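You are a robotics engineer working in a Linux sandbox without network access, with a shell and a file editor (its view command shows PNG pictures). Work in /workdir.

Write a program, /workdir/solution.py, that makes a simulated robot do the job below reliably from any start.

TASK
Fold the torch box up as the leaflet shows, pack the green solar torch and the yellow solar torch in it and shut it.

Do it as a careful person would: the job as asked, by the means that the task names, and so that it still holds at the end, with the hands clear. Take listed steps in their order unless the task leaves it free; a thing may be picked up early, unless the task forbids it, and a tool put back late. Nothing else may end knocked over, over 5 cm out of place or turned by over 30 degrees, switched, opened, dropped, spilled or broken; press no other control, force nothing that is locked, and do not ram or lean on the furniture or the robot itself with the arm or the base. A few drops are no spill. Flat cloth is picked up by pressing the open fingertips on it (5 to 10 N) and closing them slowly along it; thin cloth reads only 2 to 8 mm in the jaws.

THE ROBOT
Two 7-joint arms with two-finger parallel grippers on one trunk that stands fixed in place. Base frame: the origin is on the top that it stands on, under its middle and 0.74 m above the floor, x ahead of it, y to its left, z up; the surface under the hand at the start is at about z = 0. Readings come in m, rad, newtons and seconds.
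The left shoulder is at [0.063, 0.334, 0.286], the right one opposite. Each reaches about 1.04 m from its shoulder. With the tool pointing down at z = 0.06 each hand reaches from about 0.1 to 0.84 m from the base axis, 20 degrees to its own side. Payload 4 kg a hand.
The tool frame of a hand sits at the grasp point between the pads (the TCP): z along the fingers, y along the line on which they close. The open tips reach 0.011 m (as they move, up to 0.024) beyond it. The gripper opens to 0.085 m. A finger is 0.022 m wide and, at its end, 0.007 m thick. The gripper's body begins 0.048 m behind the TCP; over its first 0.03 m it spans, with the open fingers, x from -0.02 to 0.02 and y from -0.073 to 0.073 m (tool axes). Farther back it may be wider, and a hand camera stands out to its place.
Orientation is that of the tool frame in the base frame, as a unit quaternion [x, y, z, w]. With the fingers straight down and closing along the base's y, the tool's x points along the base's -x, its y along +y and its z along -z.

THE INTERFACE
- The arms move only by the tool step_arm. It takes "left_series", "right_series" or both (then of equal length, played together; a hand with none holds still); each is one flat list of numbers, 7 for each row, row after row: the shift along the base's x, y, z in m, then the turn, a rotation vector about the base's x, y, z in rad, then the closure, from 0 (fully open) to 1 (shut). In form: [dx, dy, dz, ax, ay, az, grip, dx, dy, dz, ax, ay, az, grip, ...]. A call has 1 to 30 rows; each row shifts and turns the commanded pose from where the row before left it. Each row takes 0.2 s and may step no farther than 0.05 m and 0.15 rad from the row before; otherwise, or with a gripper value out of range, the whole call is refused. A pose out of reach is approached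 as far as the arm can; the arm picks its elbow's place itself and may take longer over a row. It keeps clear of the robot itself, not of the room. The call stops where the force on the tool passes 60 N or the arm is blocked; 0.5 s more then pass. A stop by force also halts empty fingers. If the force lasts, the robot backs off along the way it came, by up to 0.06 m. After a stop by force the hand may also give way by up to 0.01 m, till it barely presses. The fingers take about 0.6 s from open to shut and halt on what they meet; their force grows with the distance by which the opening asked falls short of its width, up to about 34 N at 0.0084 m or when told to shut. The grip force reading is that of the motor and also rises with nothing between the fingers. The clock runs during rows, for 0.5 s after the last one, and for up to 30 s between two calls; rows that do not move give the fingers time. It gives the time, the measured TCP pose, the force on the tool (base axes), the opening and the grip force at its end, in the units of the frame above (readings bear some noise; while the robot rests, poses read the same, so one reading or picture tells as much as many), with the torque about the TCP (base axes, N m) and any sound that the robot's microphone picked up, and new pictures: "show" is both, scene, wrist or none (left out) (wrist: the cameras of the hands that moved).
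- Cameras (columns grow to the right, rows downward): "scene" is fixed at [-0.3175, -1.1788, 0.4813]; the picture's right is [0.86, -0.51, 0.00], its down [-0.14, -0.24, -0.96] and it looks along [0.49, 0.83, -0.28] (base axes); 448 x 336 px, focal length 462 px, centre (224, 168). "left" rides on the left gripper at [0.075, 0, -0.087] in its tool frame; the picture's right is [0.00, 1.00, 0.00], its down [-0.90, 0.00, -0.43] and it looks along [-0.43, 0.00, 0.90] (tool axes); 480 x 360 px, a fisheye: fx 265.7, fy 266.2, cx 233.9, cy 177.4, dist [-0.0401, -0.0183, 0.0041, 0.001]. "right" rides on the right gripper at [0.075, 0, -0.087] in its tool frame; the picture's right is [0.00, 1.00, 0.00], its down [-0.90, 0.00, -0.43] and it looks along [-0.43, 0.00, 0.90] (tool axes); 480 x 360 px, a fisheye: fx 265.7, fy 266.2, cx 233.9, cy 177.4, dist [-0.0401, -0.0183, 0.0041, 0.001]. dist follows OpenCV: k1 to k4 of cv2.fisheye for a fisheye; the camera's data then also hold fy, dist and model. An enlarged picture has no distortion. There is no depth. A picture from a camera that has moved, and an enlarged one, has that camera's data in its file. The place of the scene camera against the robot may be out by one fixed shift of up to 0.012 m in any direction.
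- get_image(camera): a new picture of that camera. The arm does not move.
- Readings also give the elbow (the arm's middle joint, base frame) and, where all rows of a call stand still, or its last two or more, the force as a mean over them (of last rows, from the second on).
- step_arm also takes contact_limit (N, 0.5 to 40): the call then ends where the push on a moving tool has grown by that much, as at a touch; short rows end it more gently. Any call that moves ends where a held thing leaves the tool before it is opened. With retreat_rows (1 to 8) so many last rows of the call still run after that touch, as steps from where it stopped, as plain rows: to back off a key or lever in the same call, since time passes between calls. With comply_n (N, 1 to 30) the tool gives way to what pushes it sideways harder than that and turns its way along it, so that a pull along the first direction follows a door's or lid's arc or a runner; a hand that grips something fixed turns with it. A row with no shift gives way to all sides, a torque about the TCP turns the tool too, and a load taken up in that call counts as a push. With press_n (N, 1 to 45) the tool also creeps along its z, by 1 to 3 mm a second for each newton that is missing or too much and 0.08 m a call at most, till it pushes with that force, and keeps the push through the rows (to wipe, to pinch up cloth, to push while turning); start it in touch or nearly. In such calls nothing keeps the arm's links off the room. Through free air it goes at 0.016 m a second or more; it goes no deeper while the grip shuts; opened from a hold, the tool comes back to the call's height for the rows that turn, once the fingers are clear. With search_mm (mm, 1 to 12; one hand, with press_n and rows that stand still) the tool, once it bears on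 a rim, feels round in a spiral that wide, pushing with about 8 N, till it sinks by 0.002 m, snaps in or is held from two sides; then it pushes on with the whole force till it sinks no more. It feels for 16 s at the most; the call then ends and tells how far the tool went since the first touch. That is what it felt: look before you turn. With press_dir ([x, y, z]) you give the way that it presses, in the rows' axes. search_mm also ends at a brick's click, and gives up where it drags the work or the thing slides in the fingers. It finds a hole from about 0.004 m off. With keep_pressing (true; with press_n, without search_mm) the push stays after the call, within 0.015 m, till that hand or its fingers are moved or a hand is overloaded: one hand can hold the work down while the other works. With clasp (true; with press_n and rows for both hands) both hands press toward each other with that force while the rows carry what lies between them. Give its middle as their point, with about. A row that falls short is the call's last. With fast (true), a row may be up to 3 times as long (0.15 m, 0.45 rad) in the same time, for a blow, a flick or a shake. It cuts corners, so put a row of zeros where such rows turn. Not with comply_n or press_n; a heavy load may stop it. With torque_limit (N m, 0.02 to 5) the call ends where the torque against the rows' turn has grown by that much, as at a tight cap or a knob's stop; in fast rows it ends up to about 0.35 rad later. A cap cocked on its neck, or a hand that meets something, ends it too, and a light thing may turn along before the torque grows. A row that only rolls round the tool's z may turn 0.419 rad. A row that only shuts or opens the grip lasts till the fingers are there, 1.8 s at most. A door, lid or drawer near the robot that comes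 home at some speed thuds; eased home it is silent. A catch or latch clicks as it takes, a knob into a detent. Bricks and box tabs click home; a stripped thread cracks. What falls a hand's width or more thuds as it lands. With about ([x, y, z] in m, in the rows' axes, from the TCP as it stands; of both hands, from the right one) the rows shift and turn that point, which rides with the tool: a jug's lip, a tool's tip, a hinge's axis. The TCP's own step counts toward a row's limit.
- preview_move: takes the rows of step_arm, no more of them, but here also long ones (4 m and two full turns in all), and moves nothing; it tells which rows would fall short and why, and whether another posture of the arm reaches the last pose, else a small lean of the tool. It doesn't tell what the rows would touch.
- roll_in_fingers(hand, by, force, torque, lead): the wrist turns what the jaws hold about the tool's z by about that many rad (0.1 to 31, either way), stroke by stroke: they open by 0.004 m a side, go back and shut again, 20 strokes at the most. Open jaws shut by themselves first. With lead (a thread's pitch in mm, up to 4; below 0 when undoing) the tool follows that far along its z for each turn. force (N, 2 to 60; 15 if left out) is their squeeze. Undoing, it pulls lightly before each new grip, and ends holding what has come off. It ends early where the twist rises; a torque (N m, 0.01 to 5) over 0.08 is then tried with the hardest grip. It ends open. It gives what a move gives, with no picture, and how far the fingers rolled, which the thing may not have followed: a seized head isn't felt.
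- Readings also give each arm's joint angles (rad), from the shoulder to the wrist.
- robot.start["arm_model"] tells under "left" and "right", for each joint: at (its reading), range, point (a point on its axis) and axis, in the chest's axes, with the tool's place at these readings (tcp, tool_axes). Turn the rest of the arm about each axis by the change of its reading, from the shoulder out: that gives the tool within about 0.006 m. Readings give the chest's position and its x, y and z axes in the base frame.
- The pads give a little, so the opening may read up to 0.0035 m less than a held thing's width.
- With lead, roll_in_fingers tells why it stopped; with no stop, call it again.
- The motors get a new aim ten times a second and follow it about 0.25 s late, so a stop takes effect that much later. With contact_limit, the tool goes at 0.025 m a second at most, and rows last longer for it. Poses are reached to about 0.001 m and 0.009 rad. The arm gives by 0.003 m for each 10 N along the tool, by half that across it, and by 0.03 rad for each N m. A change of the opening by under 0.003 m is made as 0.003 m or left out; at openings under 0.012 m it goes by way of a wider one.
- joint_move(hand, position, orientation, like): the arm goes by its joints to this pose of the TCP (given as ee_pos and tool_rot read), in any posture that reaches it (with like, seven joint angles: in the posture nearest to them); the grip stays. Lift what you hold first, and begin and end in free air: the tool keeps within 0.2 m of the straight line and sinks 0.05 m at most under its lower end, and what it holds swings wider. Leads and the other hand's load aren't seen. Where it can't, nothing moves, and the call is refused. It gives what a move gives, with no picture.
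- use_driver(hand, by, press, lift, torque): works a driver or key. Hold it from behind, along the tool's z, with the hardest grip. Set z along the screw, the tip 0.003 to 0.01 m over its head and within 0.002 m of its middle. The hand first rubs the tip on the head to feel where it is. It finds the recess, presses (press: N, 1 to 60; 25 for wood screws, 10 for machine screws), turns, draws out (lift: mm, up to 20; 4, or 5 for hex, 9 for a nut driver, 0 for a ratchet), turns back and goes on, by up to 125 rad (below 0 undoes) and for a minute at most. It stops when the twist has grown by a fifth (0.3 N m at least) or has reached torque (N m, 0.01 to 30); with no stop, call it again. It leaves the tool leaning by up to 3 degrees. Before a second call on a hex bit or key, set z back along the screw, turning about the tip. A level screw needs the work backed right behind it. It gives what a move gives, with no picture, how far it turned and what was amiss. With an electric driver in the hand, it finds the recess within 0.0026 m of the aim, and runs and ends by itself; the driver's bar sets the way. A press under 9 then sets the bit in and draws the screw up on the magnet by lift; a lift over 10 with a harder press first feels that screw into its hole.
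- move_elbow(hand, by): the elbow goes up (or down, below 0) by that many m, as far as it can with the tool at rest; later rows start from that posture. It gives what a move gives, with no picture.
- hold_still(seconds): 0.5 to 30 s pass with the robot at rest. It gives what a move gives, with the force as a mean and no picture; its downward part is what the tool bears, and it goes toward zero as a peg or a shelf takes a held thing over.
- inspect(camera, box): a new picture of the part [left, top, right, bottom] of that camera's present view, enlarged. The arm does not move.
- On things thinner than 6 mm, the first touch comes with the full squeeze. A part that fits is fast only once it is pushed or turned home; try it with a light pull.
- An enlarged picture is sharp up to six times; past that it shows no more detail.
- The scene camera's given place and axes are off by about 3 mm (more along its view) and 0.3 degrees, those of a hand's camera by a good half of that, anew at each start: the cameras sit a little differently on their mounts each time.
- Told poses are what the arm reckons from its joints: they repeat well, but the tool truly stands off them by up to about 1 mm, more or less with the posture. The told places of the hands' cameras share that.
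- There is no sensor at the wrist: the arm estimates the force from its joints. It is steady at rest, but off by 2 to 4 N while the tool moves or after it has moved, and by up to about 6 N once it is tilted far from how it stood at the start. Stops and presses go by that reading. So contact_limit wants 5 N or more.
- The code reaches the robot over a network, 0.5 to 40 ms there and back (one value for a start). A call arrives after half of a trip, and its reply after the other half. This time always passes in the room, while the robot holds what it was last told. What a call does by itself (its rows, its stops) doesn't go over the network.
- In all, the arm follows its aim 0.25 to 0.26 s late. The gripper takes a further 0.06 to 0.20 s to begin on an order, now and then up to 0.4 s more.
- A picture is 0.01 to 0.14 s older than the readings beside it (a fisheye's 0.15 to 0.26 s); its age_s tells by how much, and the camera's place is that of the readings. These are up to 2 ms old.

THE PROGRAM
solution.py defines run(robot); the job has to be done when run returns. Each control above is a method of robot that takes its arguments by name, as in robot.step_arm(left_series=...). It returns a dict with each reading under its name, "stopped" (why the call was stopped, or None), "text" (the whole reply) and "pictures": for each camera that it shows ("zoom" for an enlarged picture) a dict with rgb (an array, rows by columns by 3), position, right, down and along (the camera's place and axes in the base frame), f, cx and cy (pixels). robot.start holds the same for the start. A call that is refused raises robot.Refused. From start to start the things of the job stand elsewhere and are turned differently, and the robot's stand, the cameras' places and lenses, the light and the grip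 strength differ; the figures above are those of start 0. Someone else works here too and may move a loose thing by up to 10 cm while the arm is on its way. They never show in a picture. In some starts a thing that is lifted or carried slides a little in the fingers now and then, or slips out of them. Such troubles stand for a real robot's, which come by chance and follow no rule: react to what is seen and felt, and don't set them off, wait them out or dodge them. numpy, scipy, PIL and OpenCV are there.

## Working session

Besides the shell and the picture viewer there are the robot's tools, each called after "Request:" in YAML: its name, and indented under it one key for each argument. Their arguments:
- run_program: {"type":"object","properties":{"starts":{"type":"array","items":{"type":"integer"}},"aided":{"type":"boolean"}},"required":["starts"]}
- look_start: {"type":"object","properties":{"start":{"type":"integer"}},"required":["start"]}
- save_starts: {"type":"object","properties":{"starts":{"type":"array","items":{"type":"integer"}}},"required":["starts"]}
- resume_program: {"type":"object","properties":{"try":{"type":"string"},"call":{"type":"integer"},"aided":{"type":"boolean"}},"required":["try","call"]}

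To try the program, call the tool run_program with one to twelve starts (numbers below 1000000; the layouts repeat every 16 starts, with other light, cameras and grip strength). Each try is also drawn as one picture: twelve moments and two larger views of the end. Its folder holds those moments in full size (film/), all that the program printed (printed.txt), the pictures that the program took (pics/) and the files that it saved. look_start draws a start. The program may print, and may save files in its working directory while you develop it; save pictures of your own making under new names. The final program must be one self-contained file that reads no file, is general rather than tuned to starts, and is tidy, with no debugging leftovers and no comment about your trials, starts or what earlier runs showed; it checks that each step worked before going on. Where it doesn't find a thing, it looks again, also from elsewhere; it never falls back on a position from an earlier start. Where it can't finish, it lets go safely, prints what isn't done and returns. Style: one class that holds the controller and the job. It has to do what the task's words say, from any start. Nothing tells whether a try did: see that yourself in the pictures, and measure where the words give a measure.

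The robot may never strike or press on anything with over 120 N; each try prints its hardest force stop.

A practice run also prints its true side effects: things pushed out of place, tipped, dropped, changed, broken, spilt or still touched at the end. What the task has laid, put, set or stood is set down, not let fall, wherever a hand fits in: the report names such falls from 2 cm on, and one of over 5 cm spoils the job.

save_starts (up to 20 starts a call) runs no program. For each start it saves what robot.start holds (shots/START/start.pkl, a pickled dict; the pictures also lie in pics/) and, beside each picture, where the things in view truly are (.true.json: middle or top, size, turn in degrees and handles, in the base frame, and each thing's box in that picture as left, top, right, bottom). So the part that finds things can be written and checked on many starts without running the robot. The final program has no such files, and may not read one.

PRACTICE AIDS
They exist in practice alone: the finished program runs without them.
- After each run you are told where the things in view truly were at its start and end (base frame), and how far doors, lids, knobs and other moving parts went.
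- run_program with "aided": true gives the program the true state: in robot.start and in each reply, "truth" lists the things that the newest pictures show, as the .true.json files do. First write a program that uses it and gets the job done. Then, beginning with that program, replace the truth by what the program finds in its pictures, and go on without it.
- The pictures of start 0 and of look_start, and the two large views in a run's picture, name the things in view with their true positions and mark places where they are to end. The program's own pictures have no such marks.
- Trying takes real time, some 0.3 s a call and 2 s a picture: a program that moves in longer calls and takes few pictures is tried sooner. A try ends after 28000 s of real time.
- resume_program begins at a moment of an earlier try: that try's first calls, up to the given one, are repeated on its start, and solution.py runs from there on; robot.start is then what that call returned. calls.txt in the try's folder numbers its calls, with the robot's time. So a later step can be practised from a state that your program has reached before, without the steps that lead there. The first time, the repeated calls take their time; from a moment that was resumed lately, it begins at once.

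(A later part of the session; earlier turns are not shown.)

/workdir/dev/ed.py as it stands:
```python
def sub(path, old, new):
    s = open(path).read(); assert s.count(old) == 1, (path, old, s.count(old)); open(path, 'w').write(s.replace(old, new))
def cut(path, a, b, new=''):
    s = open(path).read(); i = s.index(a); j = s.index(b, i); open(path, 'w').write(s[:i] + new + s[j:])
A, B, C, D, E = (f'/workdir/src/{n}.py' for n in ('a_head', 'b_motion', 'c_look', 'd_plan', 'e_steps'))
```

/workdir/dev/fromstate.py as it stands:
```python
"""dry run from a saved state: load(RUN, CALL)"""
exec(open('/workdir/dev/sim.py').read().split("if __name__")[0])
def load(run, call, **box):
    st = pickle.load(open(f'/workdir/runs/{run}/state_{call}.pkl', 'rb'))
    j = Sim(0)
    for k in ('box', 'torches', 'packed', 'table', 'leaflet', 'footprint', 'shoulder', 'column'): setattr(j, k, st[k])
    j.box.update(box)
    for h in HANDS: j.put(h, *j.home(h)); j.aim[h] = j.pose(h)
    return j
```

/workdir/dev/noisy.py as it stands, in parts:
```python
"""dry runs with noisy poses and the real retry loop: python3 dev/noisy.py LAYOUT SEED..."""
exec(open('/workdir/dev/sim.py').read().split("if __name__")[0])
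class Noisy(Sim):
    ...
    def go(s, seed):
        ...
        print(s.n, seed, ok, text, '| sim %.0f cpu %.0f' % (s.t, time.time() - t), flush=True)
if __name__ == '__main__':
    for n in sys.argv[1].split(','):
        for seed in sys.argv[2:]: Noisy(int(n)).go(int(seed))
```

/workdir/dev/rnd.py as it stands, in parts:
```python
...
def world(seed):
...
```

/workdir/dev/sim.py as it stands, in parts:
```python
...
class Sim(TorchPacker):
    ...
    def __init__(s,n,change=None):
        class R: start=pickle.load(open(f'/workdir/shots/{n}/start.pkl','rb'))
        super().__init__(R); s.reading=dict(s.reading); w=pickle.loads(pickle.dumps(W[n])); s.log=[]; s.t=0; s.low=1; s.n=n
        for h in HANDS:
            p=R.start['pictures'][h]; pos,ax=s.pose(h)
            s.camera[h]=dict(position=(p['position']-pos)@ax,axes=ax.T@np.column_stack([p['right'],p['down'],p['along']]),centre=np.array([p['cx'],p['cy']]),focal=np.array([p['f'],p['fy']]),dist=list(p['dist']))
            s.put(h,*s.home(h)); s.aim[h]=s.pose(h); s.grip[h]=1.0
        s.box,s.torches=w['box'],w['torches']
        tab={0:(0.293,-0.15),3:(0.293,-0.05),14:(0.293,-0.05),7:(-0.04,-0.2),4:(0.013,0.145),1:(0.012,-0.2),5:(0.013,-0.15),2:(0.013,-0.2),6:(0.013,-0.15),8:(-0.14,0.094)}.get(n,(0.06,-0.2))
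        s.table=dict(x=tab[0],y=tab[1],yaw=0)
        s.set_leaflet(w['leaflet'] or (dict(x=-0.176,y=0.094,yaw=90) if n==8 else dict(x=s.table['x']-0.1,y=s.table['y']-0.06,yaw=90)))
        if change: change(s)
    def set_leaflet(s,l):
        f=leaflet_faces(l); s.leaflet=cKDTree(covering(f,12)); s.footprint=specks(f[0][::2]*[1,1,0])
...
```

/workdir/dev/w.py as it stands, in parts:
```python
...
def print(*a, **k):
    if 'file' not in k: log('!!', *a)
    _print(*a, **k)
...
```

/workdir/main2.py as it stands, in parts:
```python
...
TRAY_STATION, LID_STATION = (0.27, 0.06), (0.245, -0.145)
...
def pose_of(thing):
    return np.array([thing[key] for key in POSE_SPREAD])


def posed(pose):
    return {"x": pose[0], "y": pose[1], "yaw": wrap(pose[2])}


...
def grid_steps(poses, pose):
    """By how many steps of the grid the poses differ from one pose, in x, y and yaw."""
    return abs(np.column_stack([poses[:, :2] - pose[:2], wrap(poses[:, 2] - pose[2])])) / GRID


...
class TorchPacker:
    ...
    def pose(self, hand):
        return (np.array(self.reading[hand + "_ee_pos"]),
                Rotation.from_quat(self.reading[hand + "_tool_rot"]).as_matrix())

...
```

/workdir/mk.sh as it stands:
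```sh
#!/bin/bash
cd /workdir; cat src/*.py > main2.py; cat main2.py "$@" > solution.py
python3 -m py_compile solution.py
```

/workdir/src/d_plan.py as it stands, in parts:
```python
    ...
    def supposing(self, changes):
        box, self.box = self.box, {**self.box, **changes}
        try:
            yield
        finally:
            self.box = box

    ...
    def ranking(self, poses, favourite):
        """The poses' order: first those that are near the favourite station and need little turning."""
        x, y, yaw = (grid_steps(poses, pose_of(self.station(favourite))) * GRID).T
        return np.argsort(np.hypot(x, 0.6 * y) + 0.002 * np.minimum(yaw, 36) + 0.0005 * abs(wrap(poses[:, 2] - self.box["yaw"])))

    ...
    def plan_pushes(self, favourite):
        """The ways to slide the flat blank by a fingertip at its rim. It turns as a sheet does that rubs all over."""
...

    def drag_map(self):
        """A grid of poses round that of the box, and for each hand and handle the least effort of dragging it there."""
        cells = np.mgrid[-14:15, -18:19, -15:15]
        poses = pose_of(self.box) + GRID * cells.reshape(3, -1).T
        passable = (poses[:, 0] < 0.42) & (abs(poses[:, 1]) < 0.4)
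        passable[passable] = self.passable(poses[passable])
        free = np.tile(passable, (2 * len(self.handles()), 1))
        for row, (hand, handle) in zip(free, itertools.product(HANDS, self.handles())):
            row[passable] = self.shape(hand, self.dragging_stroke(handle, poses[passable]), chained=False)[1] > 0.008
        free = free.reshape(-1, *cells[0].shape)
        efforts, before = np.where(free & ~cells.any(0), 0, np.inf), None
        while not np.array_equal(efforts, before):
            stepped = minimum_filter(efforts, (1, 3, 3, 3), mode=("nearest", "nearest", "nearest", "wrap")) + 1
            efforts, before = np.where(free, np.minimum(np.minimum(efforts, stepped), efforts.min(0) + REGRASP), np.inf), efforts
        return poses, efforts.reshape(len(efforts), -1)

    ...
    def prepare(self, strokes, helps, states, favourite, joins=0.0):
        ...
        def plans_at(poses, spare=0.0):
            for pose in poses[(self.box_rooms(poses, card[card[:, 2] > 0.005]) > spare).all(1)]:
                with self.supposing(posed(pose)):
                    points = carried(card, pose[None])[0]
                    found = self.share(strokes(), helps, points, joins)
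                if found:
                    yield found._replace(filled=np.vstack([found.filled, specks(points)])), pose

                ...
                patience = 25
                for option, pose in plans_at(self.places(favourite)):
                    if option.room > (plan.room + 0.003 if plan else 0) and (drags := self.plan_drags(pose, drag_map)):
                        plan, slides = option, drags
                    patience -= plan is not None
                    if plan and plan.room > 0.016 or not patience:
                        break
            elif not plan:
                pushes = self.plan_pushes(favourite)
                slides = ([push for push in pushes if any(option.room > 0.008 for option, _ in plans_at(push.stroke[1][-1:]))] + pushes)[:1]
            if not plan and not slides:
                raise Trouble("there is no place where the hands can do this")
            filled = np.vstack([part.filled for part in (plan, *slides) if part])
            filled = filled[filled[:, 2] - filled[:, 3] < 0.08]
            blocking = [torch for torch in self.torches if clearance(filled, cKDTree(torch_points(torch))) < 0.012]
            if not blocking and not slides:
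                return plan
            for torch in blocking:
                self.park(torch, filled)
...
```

```bash
cd /workdir; for n in 8 24 168 184 200 216 232 264 296; do for d in runs/*_start$n; do [ -f $d/log.txt ] && { echo "== $d"; grep -E "survey|push |pushed|While|Not done|The box is" $d/log.txt | cut -c1-230 | head -9; }; done; done 2>/dev/null | tail -75; ls shots/8; python3 -c "
import json,glob
for f in glob.glob('/workdir/shots/8/pics/*.true.json')+glob.glob('/workdir/shots/8/*.true.json'):
    for t in json.load(open(f)):
        if 'leaflet' in str(t): print(f,t)
"; tail -3 /tmp/n1.txt | cut -c1-400
```

```text
== runs/070_start24
#43 survey (-0.001,0.175,172.0) err(-1.1,-0.2,0.0) tilt 0 table [-0.136  0.098  0.   ] torches [array([   0.044,   -0.22 , -168.   ]), array([  0.043,   0.488, 141.   ])] leaflet [-0.251  0.018 -0.251  0.438]
!! While trying to roll the front wall into its slots: there is no clear way for the left hand.
!! While trying to roll the front wall into its slots: there is no clear way for the left hand.
!! While trying to roll the front wall into its slots: there is no clear way for the left hand.
!! While trying to roll the front wall into its slots: there is no clear way for the left hand.
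!! While trying to roll the front wall into its slots: there is no clear way for the left hand.
!! While trying to roll the front wall into its slots: there is no clear way for the left hand.
!! Not done: the robot could not roll the front wall into its slots, and the steps after that are left.
== runs/071_start24
!! While trying to raise the back wall: the left hand was short of its aim.
!! The box is folded, packed and shut.
== runs/084_start168
#43 survey (-0.001,0.174,172.2) err(-0.6,-0.7,0.2) tilt 0 table [-0.132  0.098  0.   ] torches [array([   0.044,   -0.221, -169.5  ]), array([  0.042,   0.49 , 141.   ])] leaflet [-0.243  0.02  -0.251  0.44 ]
  #80 push left [ -0.001   0.174 172.153] -> [  0.067   0.135 173.518]
  !! pushed [  0.066   0.151 170.785]
!! Not done: the robot could not roll the front wall into its slots, and the steps after that are left.
== runs/085_start168
== runs/086_start168
!! While trying to fold the right front ear in: the box does not look as it should.
!! While trying to fold the right front ear in: the box does not look as it should.
!! While trying to fold the right front ear in: the box does not look as it should.
!! While trying to fold the right front ear in: the box does not look as it should.
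!! While trying to fold the right front ear in: the box does not look as it should.
!! While trying to fold the right front ear in: the box does not look as it should.
!! Not done: the robot could not fold the right front ear in, and the steps after that are left.
== runs/087_start168
!! While trying to raise the back wall: the left hand was short of its aim.
!! The box is folded, packed and shut.
== runs/091_start184
#43 survey (0.000,0.175,172.0)  table [-0.133  0.095  0.   ] torches [array([   0.044,   -0.22 , -168.   ]), array([  0.043,   0.489, 141.4  ])] leaflet [-0.238  0.019 -0.253  0.439]
  #82 push left [  0.      0.175 172.024] -> [  0.068   0.136 173.39 ]
  !! pushed [  0.069   0.15  169.835]
!! While trying to raise the back wall: the left hand was short of its aim.
!! The box is folded, packed and shut.
== runs/091_start200
#43 survey (-0.001,0.174,172.1)  table [-0.136  0.094  0.   ] torches [array([   0.045,   -0.222, -168.8  ]), array([  0.041,   0.489, 141.   ])] leaflet [-0.245  0.022 -0.26   0.442]
  #85 push left [ -0.001   0.174 172.102] -> [  0.067   0.134 173.467]
  !! pushed [  0.065   0.152 170.039]
!! While trying to fold the right front ear in: the right hand was short of its aim.
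!! While trying to raise the back wall: the left hand was short of its aim.
!! The box is folded, packed and shut.
== runs/102_start216
#45 survey (0.000,0.174,172.2)  table [-0.136  0.098  0.   ] torches [array([   0.046,   -0.222, -169.5  ]), array([  0.041,   0.488, 142.5  ])] leaflet [-0.241  0.02  -0.248  0.44 ]
!! While trying to raise the left side: there is no place to lay a torch aside.
  #120 push left [  0.      0.174 172.158] -> [  0.068   0.134 173.523]
  !! pushed [  0.07    0.15  170.494]
!! While trying to raise the left side: the left hand was short of its aim.
!! While trying to pack the first torch: something is in the way of the left hand.
!! While trying to pack the first torch: the box is not where it was.
!! While trying to pack the first torch: the box does not look as it should.
!! While trying to pack the first torch: the box does not look as it should.
== runs/106_start232
#45 survey (0.000,0.175,171.8)  table [-0.136  0.098  0.   ] torches [array([   0.045,   -0.22 , -169.1  ]), array([  0.044,   0.49 , 137.9  ])] leaflet [-0.249  0.012 -0.249  0.432]
  #88 push left [  0.      0.175 171.814] -> [  0.068   0.136 173.179]
  !! pushed [  0.069   0.148 169.383]
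!! While trying to fold the right front ear in: the right hand was short of its aim.
!! The box is folded, packed and shut.
== runs/123_start264
#45 survey (-0.001,0.175,172.0)  table [-0.135  0.094  0.   ] torches [array([   0.044,   -0.221, -169.5  ]), array([  0.044,   0.49 , 140.6  ])] leaflet [-0.253  0.012 -0.253  0.432]
  #88 push left [ -0.001   0.175 171.989] -> [  0.067   0.135 173.354]
  !! pushed [  0.066   0.151 169.725]
!! While trying to fold the right front ear in: the right hand was short of its aim.
!! While trying to raise the back wall: the box does not stay where it is put.
!! The box is folded, packed and shut.
== runs/128_start296
#45 survey (-0.002,0.174,172.1)  table [-0.136  0.095  0.   ] torches [array([   0.043,   -0.222, -169.5  ]), array([  0.041,   0.489, 140.9  ])] leaflet [-0.248  0.019 -0.248  0.439]
!! While trying to raise the left side: there is no place to lay a torch aside.
  #118 push left [ -0.001   0.175 172.099] -> [  0.066   0.135 173.464]
  !! pushed [  0.068   0.15  170.072]
!! While trying to fold the right back ear in: there is no clear way for the left hand.
!! While trying to fold the right back ear in: there is no clear way for the left hand.
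!! While trying to fold the right back ear in: there is no clear way for the left hand.
!! While trying to fold the right back ear in: there is no clear way for the left hand.
!! While trying to fold the right back ear in: there is no clear way for the left hand.
pics
start.pkl
8 6 OK PARKl PUSHr PUSHr PUSHl PUSHl R12 DRAGr R11 L19 PARKl DRAGl DRAGl R26 LOW1 [45s] DRAGr R22 R23 L20 DRAGr R30 DRAGl L30 DRAGl R19 L27 L30 DRAGl L29 PACKl PACKl L29 | sim 1058 cpu 173
8 9 OK PARKl PUSHr PUSHl R12 PARKl DRAGr DRAGr DRAGl DRAGl DRAGl L30 LOW1 DRAGl DRAGl L25 DRAGl DRAGl R24 DRAGr R16 R30 DRAGr R18 DRAGl R30 DRAGl L26 R17 L29 L30 DRAGl L27 PACKl PACKl L27 | sim 1215 cpu 193
8 10 OK PARKl(0.08,0.62)30/0:30 PUSHr(0.022,0.214,179) PUSHr(0.019,0.231,178) PUSHr(0.025,0.248,178) PUSHl(0.015,0.237,176) PUSHr(0.014,0.216,179) PUSHr(0.029,0.239,-177) PUSHl(0.073,0.232,-175) PUSHl(0.073,0.253,-174) <raise the left side: the box does not stay where it is put.> R9 LOW-1 [49s] DRAGr(0.167,0.120,131) R13 L19 PARKl(-0.10,0.56)-30/0:4 DRAGr(0.149,0.142,-26) DRAGr(0.164,-0.060,48) R2
```

```bash
cd /workdir && export OMP_NUM_THREADS=1 OPENBLAS_NUM_THREADS=1 && pkill -f noisy.py; sleep 1; tail -n 3 /tmp/n2.txt | cut -c1-300; PYTHONPATH=dev python3 - <<'E'
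from ed import *
sub('dev/sim.py', "8:(-0.14,0.094)", "8:(-0.136,0.096)")
sub('dev/sim.py', "s.set_leaflet(w['leaflet'] or (dict(x=-0.176,y=0.094,yaw=90) if n==8 else", "s.set_leaflet((n!=8 and w['leaflet']) or (dict(x=-0.248,y=0.229,yaw=90) if n==8 else")
sub('dev/noisy.py', "if __name__ == '__main__':\n", '''exec('def world' + open('/workdir/dev/rnd.py').read().split('def world')[1].split('def build')[0])
def synth(seed):
    j = Noisy(0); j.n = 'w'; j.table, j.box, j.torches, lf = world(seed); j.set_leaflet(lf)
    j.head = 'T%.2f,%.2f B%.3f,%.3f,%.0f L%.2f' % (j.table['x'], j.table['y'], *pose_of(j.box), lf['x']) + ''.join(' t%.2f,%.2f' % (t['x'], t['y']) for t in j.torches) + ' ||'
    j.log.append(j.head); return j
if __name__ == '__main__' and sys.argv[1] == 'w':
    for seed in sys.argv[2:]: synth(int(seed)).go(int(seed))
elif __name__ == '__main__':
''')
E
python3 - <<'E'
import pickle
W=pickle.load(open('/workdir/dev/worlds.pkl','rb'))
for n in range(16):
    w=W[n]; print(n,{k:round(float(v),3) for k,v in w['box'].items()},[(round(t['x'],2),round(t['y'],2),round(t['yaw'])) for t in w['torches']], w['leaflet'] and {k:round(float(v),3) for k,v in w['leaflet'].items()})
E
(python3 dev/noisy.py w $(seq 200 2 260) > /tmp/n1.txt 2>&1 &) ; (python3 dev/noisy.py w $(seq 201 2 260) > /tmp/n2.txt 2>&1 &); sleep 570
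```

```text
13 2 OK PARKr R30 L29 PARKr DRAGl R30 DRAGl L20 L30 R30 L23 R30 R30 R30 DRAGr L27 L30 L24 PACKr PACKr L24 | sim 793 cpu 42
14 1 OK PARKr L27 PARKl DRAGl R22 L30 DRAGl R17 R29 DRAGl L26 DRAGl R23 L25 L30 L30 DRAGl R24 L23 R26 PACKl PACKr R26 | sim 795 cpu 65
14 2 OK PARKr L29 PARKl DRAGl R22 L30 DRAGl R19 R29 DRAGl L24 DRAGl R23 L26 L30 L25 DRAGl R25 L26 R26 PACKl PACKr R26 | sim 808 cpu 57
0 {'x': 0.174, 'y': -0.157, 'yaw': 10.0} [(0.27, 0.23, -23), (0.26, -0.46, 18)] {'x': 0.396, 'y': -0.087, 'yaw': -85.0}
1 {'x': 0.193, 'y': -0.121, 'yaw': -166.0} [(0.12, -0.63, 212), (0.21, 0.14, 158)] None
2 {'x': 0.216, 'y': -0.157, 'yaw': -179.0} [(0.16, -0.54, 165), (0.18, 0.19, 163)] None
3 {'x': 0.167, 'y': -0.128, 'yaw': 5.0} [(0.23, 0.31, 10), (0.24, -0.36, 15)] {'x': 0.398, 'y': -0.145, 'yaw': -97.0}
4 {'x': 0.114, 'y': 0.154, 'yaw': 173.0} [(0.24, -0.26, 187), (0.21, 0.52, 154)] None
5 {'x': 0.208, 'y': -0.145, 'yaw': 168.0} [(0.12, -0.58, 209), (0.18, 0.19, 209)] None
6 {'x': 0.193, 'y': -0.043, 'yaw': 166.0} [(0.21, -0.57, 165), (0.07, 0.2, 189)] None
7 {'x': 0.097, 'y': -0.155, 'yaw': -177.0} [(0.19, -0.62, 152), (0.03, 0.17, 185)] None
8 {'x': 0.0, 'y': 0.175, 'yaw': 172.0} [(0.05, -0.22, 190), (0.04, 0.49, 140)] None
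9 {'x': 0.267, 'y': -0.111, 'yaw': 180.0} [(0.15, -0.59, 208), (0.23, 0.12, 198)] None
10 {'x': 0.202, 'y': -0.167, 'yaw': 164.0} [(0.17, -0.56, 156), (0.2, 0.17, 154)] None
11 {'x': 0.215, 'y': -0.152, 'yaw': 159.0} [(0.23, -0.55, 190), (0.18, 0.19, 202)] None
12 {'x': 0.244, 'y': -0.089, 'yaw': 166.0} [(0.25, -0.55, 210), (0.24, 0.2, 176)] None
13 {'x': 0.256, 'y': -0.193, 'yaw': 161.0} [(0.2, -0.54, 190), (0.17, 0.2, 169)] None
14 {'x': 0.096, 'y': -0.156, 'yaw': 0.0} [(0.23, 0.36, 14), (0.27, -0.43, -33)] {'x': 0.379, 'y': -0.02, 'yaw': -98.0}
15 {'x': 0.222, 'y': -0.085, 'yaw': -167.0} [(0.15, -0.55, 208), (0.28, 0.18, 155)] None
```

```bash
sleep 575
```

```text
(no output)
```

```bash
sleep 575; cat /tmp/n1.txt /tmp/n2.txt | awk '{ if ($3=="OK" && index($0,"<")==0) {n=gsub(/DRAG/,"DRAG"); m=gsub(/PUSH/,"PUSH"); print $2,$3,$4,$5,"drags",n,"pushes",m,"cpu",$NF} else print substr($0,1,900) }'
```

```text
200 OK T0.01,-0.20 B0.201,-0.100,-163 drags 3 pushes 0 cpu 33
202 OK T0.24,-0.15 B0.069,-0.171,-6 drags 5 pushes 0 cpu 62
204 OK T0.01,-0.20 B0.202,-0.134,165 drags 3 pushes 0 cpu 29
206 OK T0.01,-0.15 B0.203,-0.102,168 drags 3 pushes 0 cpu 86
208 OK T0.01,-0.15 B0.191,-0.065,163 drags 2 pushes 0 cpu 28
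210 OK T0.01,0.15 B0.105,0.157,169 drags 3 pushes 0 cpu 41
212 OK T0.06,0.15 B0.265,0.230,165 drags 2 pushes 0 cpu 38
214 OK T0.01,-0.10 B0.185,-0.074,173 drags 3 pushes 1 cpu 56
216 OK T-0.09,0.15 B0.015,0.161,-175 drags 5 pushes 1 cpu 51
218 OK T0.01,-0.10 B0.185,-0.009,-171 drags 2 pushes 1 cpu 44
220 OK T0.01,-0.15 B0.208,-0.045,173 drags 2 pushes 0 cpu 28
222 OK T0.01,0.15 B0.172,0.157,162 drags 3 pushes 0 cpu 43
224 OK T0.06,0.20 B0.262,0.311,-175 drags 2 pushes 0 cpu 31
226 OK T-0.09,-0.20 B0.079,-0.152,-171 drags 8 pushes 1 cpu 95
228 OK T0.06,-0.20 B0.209,-0.142,178 drags 2 pushes 0 cpu 30
w 230 OK T0.29,0.15 B0.182,0.121,-19 L0.38 t0.11,0.56 t0.23,-0.24 || L13 DRAGl(0.237,0.149,-12) R29 L30 <fold the left back ear in: there is no clear way for the left hand.> PARKl(0.56,-0.20)15/0:30 DRAGr(0.177,0.031,0) R11 LOW1 [56s] R30 DRAGl(0.211,-0.030,-0) L21 PARKl(0.16,0.60)-30/0:30 DRAGl(0.240,0.182,-1) R21 L30 PARKl(0.16,0.66)0/0:30 L30 L30 DRAGl(0.217,-0.145,1) R22 L15 R22 PACKl(0.22,-0.17)0/0:30 PACKr(0.21,-0.10)0/0:30 R22 | sim 867 cpu 158
232 OK T0.29,0.20 B0.162,0.142,2 drags 6 pushes 0 cpu 92
234 OK T0.01,-0.20 B0.167,-0.160,-176 drags 2 pushes 0 cpu 43
236 OK T0.29,-0.15 B0.171,-0.156,18 drags 3 pushes 0 cpu 59
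238 OK T-0.09,-0.20 B0.111,-0.161,-173 drags 7 pushes 0 cpu 73
240 OK T0.06,-0.15 B0.209,-0.053,170 drags 2 pushes 0 cpu 38
242 OK T-0.04,-0.20 B0.146,-0.179,176 drags 4 pushes 1 cpu 63
244 OK T0.29,0.20 B0.135,0.167,0 drags 4 pushes 0 cpu 67
246 OK T0.01,-0.00 B0.186,0.100,175 drags 2 pushes 1 cpu 110
248 OK T0.29,0.20 B0.178,0.146,2 drags 5 pushes 1 cpu 198
201 OK T-0.14,-0.20 B0.035,-0.157,-166 drags 7 pushes 0 cpu 301
203 OK T0.01,-0.20 B0.163,-0.143,-166 drags 2 pushes 0 cpu 44
205 OK T0.06,-0.15 B0.221,-0.126,162 drags 3 pushes 0 cpu 30
207 OK T0.29,0.20 B0.162,0.165,19 drags 5 pushes 0 cpu 61
209 OK T0.01,-0.20 B0.171,-0.162,-178 drags 2 pushes 0 cpu 29
211 OK T0.29,0.20 B0.186,0.128,-18 drags 5 pushes 0 cpu 53
213 OK T0.06,-0.15 B0.181,-0.118,173 drags 3 pushes 0 cpu 38
215 OK T0.06,-0.05 B0.259,0.003,-165 drags 2 pushes 0 cpu 36
217 OK T0.29,0.20 B0.181,0.156,9 drags 5 pushes 0 cpu 71
219 OK T-0.14,-0.20 B0.006,-0.165,179 drags 7 pushes 2 cpu 275
221 OK T0.01,-0.00 B0.218,0.054,-173 drags 2 pushes 0 cpu 35
223 OK T-0.04,-0.20 B0.166,-0.162,170 drags 4 pushes 0 cpu 47
225 OK T0.01,-0.20 B0.106,-0.158,-175 drags 3 pushes 0 cpu 43
227 OK T0.01,-0.15 B0.143,-0.146,-172 drags 2 pushes 0 cpu 42
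229 OK T0.06,-0.20 B0.242,-0.187,173 drags 2 pushes 2 cpu 95
231 OK T-0.04,-0.20 B0.143,-0.131,-163 drags 3 pushes 0 cpu 48
233 OK T0.01,-0.00 B0.187,0.026,174 drags 2 pushes 1 cpu 93
235 OK T0.01,0.05 B0.139,0.157,-170 drags 3 pushes 0 cpu 113
237 OK T0.01,-0.15 B0.195,-0.108,174 drags 2 pushes 1 cpu 102
239 OK T0.29,-0.15 B0.166,-0.158,-4 drags 3 pushes 0 cpu 66
241 OK T0.01,-0.00 B0.208,0.087,-167 drags 2 pushes 0 cpu 47
```

```bash
cd /workdir && export OMP_NUM_THREADS=1 OPENBLAS_NUM_THREADS=1 && cat /tmp/n1.txt /tmp/n2.txt | awk '$2>241 && $2!=242 && $2!=244 && $2!=246 && $2!=248 { if ($3=="OK" && index($0,"<")==0) {print $2,$3,"cpu",$NF} else print substr($0,1,900) }'; pkill -f noisy.py; cp -r src dev/src_v10a; PYTHONPATH=dev python3 - <<'E'
from ed import *
sub(D, '''                pushes = self.plan_pushes(favourite)
                slides = ([push for push in pushes if any(option.room > 0.008 for option, _ in plans_at(push.stroke[1][-1:]))] + pushes)[:1]
''', '''                slides = self.pushes_toward(favourite, lambda pose: any(option.room > 0.008 for option, _ in plans_at(pose[None])))[:1]
''')
sub(D, '''    def drag_map(self):
''', '''    def pushes_toward(self, favourite, suits):
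        """A few pushes that bring the flat blank to a pose that suits, or else as near the favourite station as can be."""
        rows, ends, tried = [[]], [pose_of(self.box)], np.zeros((0, 3))
        for _ in range(6):
            fresh = [i for i in self.ranking(np.array(ends), favourite) if (grid_steps(tried, ends[i]).max(1) > 0.9).all()]
            for i in fresh[:1]:
                tried = np.vstack([tried, ends[i]])
                with self.supposing(posed(ends[i])):
                    for push in self.plan_pushes(favourite):
                        rows.append(rows[i] + [push])
                        ends.append(push.stroke[1][-1])
                        if suits(ends[-1]):
                            return rows[-1]
        return rows[self.ranking(np.array(ends), favourite)[0]]

    def drag_map(self):
''')
sub('dev/noisy.py', "        for seed in sys.argv[2:]: Noisy(int(n)).go(int(seed))", """        for seed in sys.argv[2:]:
            j = Noisy(int(n.strip('x')))
            if 'x' in n: j.table.update(x=-0.14, y=0.094); j.set_leaflet(dict(x=-0.176, y=0.094, yaw=90))
            j.go(int(seed))""")
E
./mk.sh; (python3 dev/noisy.py 8x 5 1 2 > /tmp/n1.txt 2>&1 &) ; (python3 dev/noisy.py 8x 10 3 4 > /tmp/n2.txt 2>&1 &); sleep 570; cut -c1-600 /tmp/n1.txt /tmp/n2.txt
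```

```text
250 OK cpu 136
243 OK cpu 92
8 5 FAIL the robot could not raise the left side PARKl(0.08,0.62)30/0:30 PUSHr(0.017,0.226,-179) <raise the left side: there is no place where the hands can do this.> <raise the left side: there is no place where the hands can do this.> <raise the left side: there is no place where the hands can do this.> <raise the left side: there is no place where the hands can do this.> <raise the left side: there is no place where the hands can do this.> <raise the left side: there is no place where the hands can do this.> <raise the left side: there is no place where the hands can do this.> <raise the le
8 1 OK PARKl PUSHr PUSHr PUSHl R7 DRAGr R10 L15 PARKl DRAGl DRAGl R25 LOW2 DRAGr R21 R23 LOW2 L20 DRAGr R30 DRAGl L20 R22 L29 L30 DRAGl L28 PACKl PACKl L28 | sim 1003 cpu 157
8 2 OK PARKl PUSHr PUSHl PUSHl R21 PARKl DRAGr R10 LOW2 L18 DRAGl DRAGl R24 DRAGr R20 R24 LOW3 L18 DRAGl DRAGl DRAGl R30 DRAGl R28 L12 DRAGl DRAGl L21 L30 DRAGl L29 PACKl PACKl L29 | sim 1114 cpu 212
8 10 OK PARKl PUSHr PUSHr PUSHl R19 [46s] PARKl DRAGr DRAGl L30 LOW3 DRAGl DRAGl L25 DRAGl DRAGl R24 LOW-4 DRAGr R21 R21 LOW1 L20 DRAGr R30 R12 DRAGl R21 L28 L30 DRAGl L28 PACKl PACKl L28 | sim 1186 cpu 199
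8 3 OK PARKl PUSHr PUSHr PUSHl R12 [60s] PARKl DRAGr DRAGl L30 LOW1 DRAGl DRAGl L24 DRAGl DRAGl R25 DRAGr R22 R24 LOW2 L17 DRAGr R30 DRAGl L18 R21 L28 L30 DRAGl L27 PACKl PACKl L27 | sim 1166 cpu 205
8 4 OK PARKl PUSHr PUSHr PUSHl R16 LOW3 PARKl DRAGr DRAGl L30 LOW2 DRAGl DRAGl L25 DRAGr DRAGr R25 DRAGr R17 R30 DRAGl R18 DRAGl R30 DRAGl L28 R20 L29 L30 DRAGl L28 PACKl PACKl L28 | sim 1204 cpu 152
```

```bash
cd /workdir && export OMP_NUM_THREADS=1 OPENBLAS_NUM_THREADS=1 && cat > /tmp/t.py <<'E'
exec(open('/workdir/dev/fromstate.py').read())
j = Sim(8); j.table.update(x=-0.14, y=0.094); j.set_leaflet(dict(x=-0.176, y=0.094, yaw=90))
j.torches = j.torches[1:]
for pose in ((0, 0.175, 172), (0.017, 0.226, -179), (0.015, 0.24, -179)):
    j.box.update(posed(pose)); t = time.time()
    ps = j.plan_pushes(TRAY_STATION); print(pose, len(ps), time.time() - t)
    for p in ps: print('   ', p.hand, '%.3f' % p.room, p.stroke[0].args[0][0][0], p.stroke[1][-1])
E
python3 /tmp/t.py | head -70
```

```text
(0, 0.175, 172) 39 3.9611012935638428
    right 0.009 [-0.157 -0.141  0.022] [  0.026   0.215 180.855]
    right 0.018 [-0.157 -0.141  0.022] [  0.016   0.201 177.534]
    right 0.020 [-0.157 -0.141  0.022] [  0.004   0.179 175.603]
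    right 0.020 [-0.157 -0.141  0.022] [  0.008   0.188 174.767]
    right 0.015 [-0.157 -0.141  0.022] [ -0.      0.17  175.764]
    right 0.011 [0.202 0.248 0.022] [ -0.015   0.177 175.891]
    left 0.030 [ 0.063 -0.172  0.022] [ -0.001   0.17  168.236]
    right 0.014 [0.202 0.248 0.022] [ -0.021   0.169 174.879]
    left 0.030 [ 0.063 -0.172  0.022] [ -0.003   0.18  168.397]
    left 0.030 [ 0.144 -0.095  0.022] [ -0.005   0.176 168.051]
    right 0.022 [0.202 0.248 0.022] [ -0.022   0.164 173.328]
    left 0.030 [ 0.063 -0.172  0.022] [ -0.004   0.19  169.233]
    right 0.030 [0.189 0.148 0.022] [ -0.022   0.179 175.116]
    left 0.021 [ 0.063 -0.172  0.022] [ -0.002   0.163 164.472]
    left 0.030 [ 0.144 -0.095  0.022] [ -0.01    0.185 168.88 ]
    right 0.030 [0.189 0.148 0.022] [ -0.025   0.174 173.484]
    left 0.030 [ 0.144 -0.095  0.022] [ -0.013   0.192 170.293]
    right 0.030 [0.189 0.148 0.022] [ -0.024   0.169 171.573]
    left 0.030 [0.174 0.05  0.022] [ -0.023   0.186 172.901]
    left 0.030 [0.174 0.05  0.022] [ -0.018   0.175 169.231]
    left 0.030 [0.174 0.05  0.022] [ -0.023   0.181 170.969]
    left 0.017 [ 0.063 -0.172  0.022] [ -0.006   0.185 164.794]
    left 0.030 [ 0.144 -0.095  0.022] [ -0.01    0.175 164.102]
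    left 0.018 [ 0.063 -0.172  0.022] [ -0.009   0.205 166.466]
    right 0.013 [0.202 0.248 0.022] [ -0.044   0.152 174.656]
    right 0.030 [0.189 0.148 0.022] [ -0.044   0.184 178.232]
    left 0.017 [ 0.144 -0.095  0.022] [ -0.02    0.194 165.76 ]
    right 0.030 [0.189 0.148 0.022] [ -0.051   0.173 174.967]
    left 0.012 [ 0.144 -0.095  0.022] [ -0.026   0.209 168.587]
    right 0.030 [0.189 0.148 0.022] [ -0.047   0.163 171.147]
    right 0.030 [0.174 0.05  0.022] [ -0.046   0.197 173.802]
    left 0.030 [ 0.144 -0.095  0.022] [ -0.015   0.172 159.364]
    left 0.009 [0.174 0.05  0.022] [ -0.035   0.175 166.462]
    left 0.018 [0.174 0.05  0.022] [ -0.045   0.187 169.939]
    right 0.006 [0.202 0.248 0.022] [ -0.07    0.138 176.25 ]
    right 0.030 [0.189 0.148 0.022] [ -0.069   0.189 181.971]
    right 0.030 [0.189 0.148 0.022] [ -0.081   0.172 176.747]
    right 0.030 [0.189 0.148 0.022] [ -0.076   0.156 170.635]
    right 0.022 [0.174 0.05  0.022] [ -0.073   0.211 174.882]
(0.017, 0.226, -179) 15 2.5733747482299805
    left 0.030 [ 0.134 -0.107  0.022] [   0.017    0.221 -182.764]
    right 0.015 [-0.088 -0.111  0.022] [   0.023    0.241 -176.233]
    right 0.008 [-0.088 -0.111  0.022] [   0.021    0.231 -175.397]
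    left 0.030 [ 0.134 -0.107  0.022] [   0.013    0.231 -182.603]
    left 0.030 [ 0.201 -0.018  0.022] [   0.012    0.226 -182.949]
    left 0.016 [ 0.094 -0.157  0.022] [   0.011    0.249 -179.757]
    left 0.030 [ 0.134 -0.107  0.022] [   0.01     0.24  -181.767]
    left 0.016 [ 0.094 -0.157  0.022] [   0.011    0.25  -178.18 ]
    left 0.016 [ 0.094 -0.157  0.022] [   0.013    0.246 -176.757]
    left 0.030 [ 0.201 -0.018  0.022] [   0.006    0.234 -182.12 ]
    left 0.030 [ 0.201 -0.018  0.022] [   0.002    0.241 -180.707]
    left 0.016 [ 0.094 -0.157  0.022] [   0.005    0.273 -180.513]
    left 0.016 [ 0.094 -0.157  0.022] [   0.006    0.274 -177.36 ]
    left 0.016 [ 0.094 -0.157  0.022] [   0.009    0.265 -174.515]
    left 0.016 [ 0.094 -0.157  0.022] [   0.005    0.287 -171.824]
(0.015, 0.24, -179) 14 2.6489615440368652
    left 0.030 [ 0.132 -0.093  0.022] [   0.015    0.235 -182.764]
    right 0.012 [-0.09  -0.097  0.022] [   0.016    0.235 -175.236]
    right 0.012 [-0.09  -0.097  0.022] [   0.019    0.245 -175.397]
    left 0.025 [ 0.132 -0.093  0.022] [   0.011    0.245 -182.603]
    left 0.030 [ 0.199 -0.004  0.022] [   0.01     0.24  -182.949]
    left 0.028 [ 0.092 -0.143  0.022] [   0.009    0.263 -179.757]
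    left 0.020 [ 0.132 -0.093  0.022] [   0.008    0.254 -181.767]
    left 0.028 [ 0.092 -0.143  0.022] [   0.009    0.264 -178.18 ]
    right 0.007 [-0.09  -0.097  0.022] [   0.022    0.249 -171.794]
    left 0.028 [ 0.092 -0.143  0.022] [   0.011    0.26  -176.757]
    left 0.025 [ 0.092 -0.143  0.022] [   0.003    0.287 -180.513]
    left 0.026 [ 0.092 -0.143  0.022] [   0.004    0.288 -177.36 ]
    left 0.028 [ 0.092 -0.143  0.022] [   0.007    0.279 -174.515]
```

```bash
cd /workdir && PYTHONPATH=dev python3 - <<'E'
from ed import *
sub(D, "        return rows[self.ranking(np.array(ends), favourite)[0]]\n", "        return next((rows[i] for i in self.ranking(np.array(ends), favourite) if rows[i]), [])\n")
E
./mk.sh dev/w.py; for d in 123_start264 106_start232 091_start200; do echo == $d; grep -B6 -A4 "short of its aim" runs/$d/log.txt | cut -c1-420 | head -24; done
```

```text
== 123_start264
  #414 see1 (0.164,0.002,72.0) lfe=87/None ag 0.975 st 0.000 F15
363-414 fold the left front ear in: r26 tries 1 t=904
   [416] twisted right [-1.009, 0.576, -2.264] -> [-1.874, 0.307, -2.632] [ 0.212 -0.185  0.271]
   [418] twisted right [-2.11, 0.253, -2.201] -> [-2.519, 0.183, -2.485] [ 0.281 -0.318  0.254]
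   [420] twisted right [-2.803, -0.209, -1.894] -> [-2.997, -0.143, -2.15] [ 0.296 -0.507  0.233]
   [421] right hand out of reach, approached as far as the arm can: row 3 (row 3: joint 1 at its end (1 is at the shoulder); short by 0.022 m and 0.035 rad) [('left', array([0.305, 0.621, 0.22 ]), [-0.714, 0.265, 0.201, 1.852, -0.058, 1.028, 0.063]), ('right', array([ 0.303, -0.599,  0.222]), [-3.061, -0.719, -1.538, 1.864, -0.737, 1.377, 0.867])]
!! While trying to fold the right front ear in: the right hand was short of its aim.
   [422] right hand out of reach, approached as far as the arm can: row 2 (row 2: joint 1 at its end (1 is at the shoulder); short by 0.021 m and 0.035 rad) [('left', array([0.305, 0.621, 0.22 ]), [-0.714, 0.265, 0.201, 1.852, -0.058, 1.028, 0.063]), ('right', array([ 0.304, -0.6  ,  0.222]), [-3.063, -0.702, -1.56, 1.862, -0.723, 1.361, 0.848])]
   [425] untwist right [-3.005, -0.565, -1.419] -> [-0.771, 0.175, 0.127] [ 0.304 -0.621  0.32 ]
  #433 see1 (0.165,0.002,72.0)  ag 0.976 st 0.000 F5
  #459 torches [array([  0.163,   0.581, -90.   ]), array([  0.045,   0.486, 139.5  ])] []
== 106_start232
  #422 see1 (0.163,-0.005,70.8) rbe=90/None ls=91/None lfe=87/None ag 0.968 st 0.000 F12
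372-422 fold the left front ear in: r20 tries 1 t=898
   [424] twisted right [-0.998, 0.592, -2.276] -> [-1.726, 0.34, -2.541] [ 0.212 -0.188  0.27 ]
   [426] twisted right [-1.963, 0.302, -2.124] -> [-2.161, 0.241, -2.234] [ 0.282 -0.32   0.253]
   [428] twisted right [-2.71, -0.29, -1.714] -> [-3.009, -0.136, -2.162] [ 0.296 -0.508  0.233]
   [429] right hand out of reach, approached as far as the arm can: row 3 (row 3: joint 1 at its end (1 is at the shoulder); short by 0.019 m and 0.035 rad) [('left', array([0.304, 0.621, 0.22 ]), [-0.759, 0.264, 0.15, 1.852, -0.051, 1.028, 0.059]), ('right', array([ 0.303, -0.601,  0.224]), [-3.061, -0.707, -1.546, 1.866, -0.733, 1.365, 0.866])]
!! While trying to fold the right front ear in: the right hand was short of its aim.
   [430] right hand out of reach, approached as far as the arm can: row 2 (row 2: joint 1 at its end (1 is at the shoulder); short by 0.019 m and 0.035 rad) [('left', array([0.304, 0.621, 0.22 ]), [-0.759, 0.264, 0.15, 1.852, -0.051, 1.028, 0.059]), ('right', array([ 0.304, -0.603,  0.223]), [-3.068, -0.709, -1.552, 1.859, -0.735, 1.367, 0.862])]
   [433] untwist right [-3.009, -0.562, -1.426] -> [-0.796, 0.176, 0.103] [ 0.304 -0.621  0.32 ]
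  #441 see1 (0.163,-0.005,70.8) lfe=89/None ag 0.965 st 0.000 F4
  #468 torches [array([  0.16 ,   0.579, -91.1  ]), array([  0.044,   0.487, 139.5  ])] []
== 091_start200
  #405 see1 (0.164,-0.003,71.6) rbe=90/None ls=91/None lfe=87/None ag 0.975 st 0.000 F12
361-405 fold the left front ear in: r24 tries 1 t=922
   [407] twisted right [-1.504, 0.379, -2.405] -> [-1.688, 0.333, -2.505] [ 0.212 -0.188  0.269]
   [409] twisted right [-1.946, 0.298, -2.107] -> [-2.131, 0.239, -2.21] [ 0.282 -0.32   0.252]
   [411] twisted right [-2.712, -0.332, -1.682] -> [-2.847, -0.197, -1.946] [ 0.296 -0.508  0.232]
   [412] right hand out of reach, approached as far as the arm can: row 3 (row 3: joint 1 at its end (1 is at the shoulder); short by 0.021 m and 0.035 rad) [('left', array([0.305, 0.621, 0.22 ]), [-0.745, 0.267, 0.168, 1.848, -0.054, 1.031, 0.059]), ('right', array([ 0.303, -0.601,  0.223]), [-3.063, -0.705, -1.553, 1.862, -0.726, 1.363, 0.853])]
!! While trying to fold the right front ear in: the right hand was short of its aim.
   [413] right hand out of reach, approached as far as the arm can: row 2 (row 2: joint 1 at its end (1 is at the shoulder); short by 0.019 m and 0.035 rad) [('left', array([0.305, 0.621, 0.22 ]), [-0.745, 0.267, 0.168, 1.848, -0.054, 1.033, 0.059]), ('right', array([ 0.304, -0.602,  0.223]), [-3.067, -0.707, -1.56, 1.857, -0.728, 1.363, 0.85])]
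   [415] untwist right [-3.007, -0.569, -1.417] -> [-0.75, 0.171, 0.148] [ 0.304 -0.621  0.32 ]
  #426 see1 (0.164,-0.003,71.7) lfe=90/None ag 0.977 st 0.000 F3
  #449 torches [array([  0.159,   0.581, -89.4  ]), array([  0.043,   0.488, 140.3  ])] []
--
   [729] twisted right [1.47, -0.398, 2.143] -> [1.901, -0.276, 2.763] [ 0.304 -0.621  0.22 ]
   [729] twisted right [1.901, -0.276, 2.763] -> [1.901, -0.276, 2.763] [ 0.304 -0.621  0.22 ]
   [730] untwist right [1.901, -0.276, 2.763] -> [-0.74, 0.264, 0.173] [ 0.304 -0.621  0.22 ]
  #747 see1 (0.110,-0.147,-72.0) flap=55/None rw=96/None lw=94/None ag 0.978 st 0.034 F2
   [758] twisted right [0.457, 0.136, -1.208] -> [0.457, 0.138, -1.206] [ 0.158 -0.168  0.18 ]
   [775] left hand out of reach, approached as far as the arm can: row 15 (row 15: the arm would meet the other arm; short by 0.007 m and 0.035 rad) [('left', array([ 0.296, -0.187,  0.161]), [1.473, 0.75, 0.278, 1.304, 0.173, 1.117, -1.663]), ('right', array([ 0.084, -0.148,  0.027]), [1.84, 0.654, -0.124, 2.473, 0.817, 0.501, 0.691])]
!! While trying to raise the back wall: the left hand was short of its aim.
  #797 see1 (0.112,-0.146,-71.5) rw=94/None lw=91/None ag 0.989 st 0.030 F18
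  #813 torches [array([  0.16 ,   0.582, -87.8  ]), array([  0.045,   0.486, 139.5  ])] []
  #853 see1 (0.111,-0.147,-71.6) bw=34/None lid=5/None flap=53/None rw=91/None lw=89/None ag 0.987 st 0.003 F14
721-853 raise the back wall: l16 tries 2 t=1899
```

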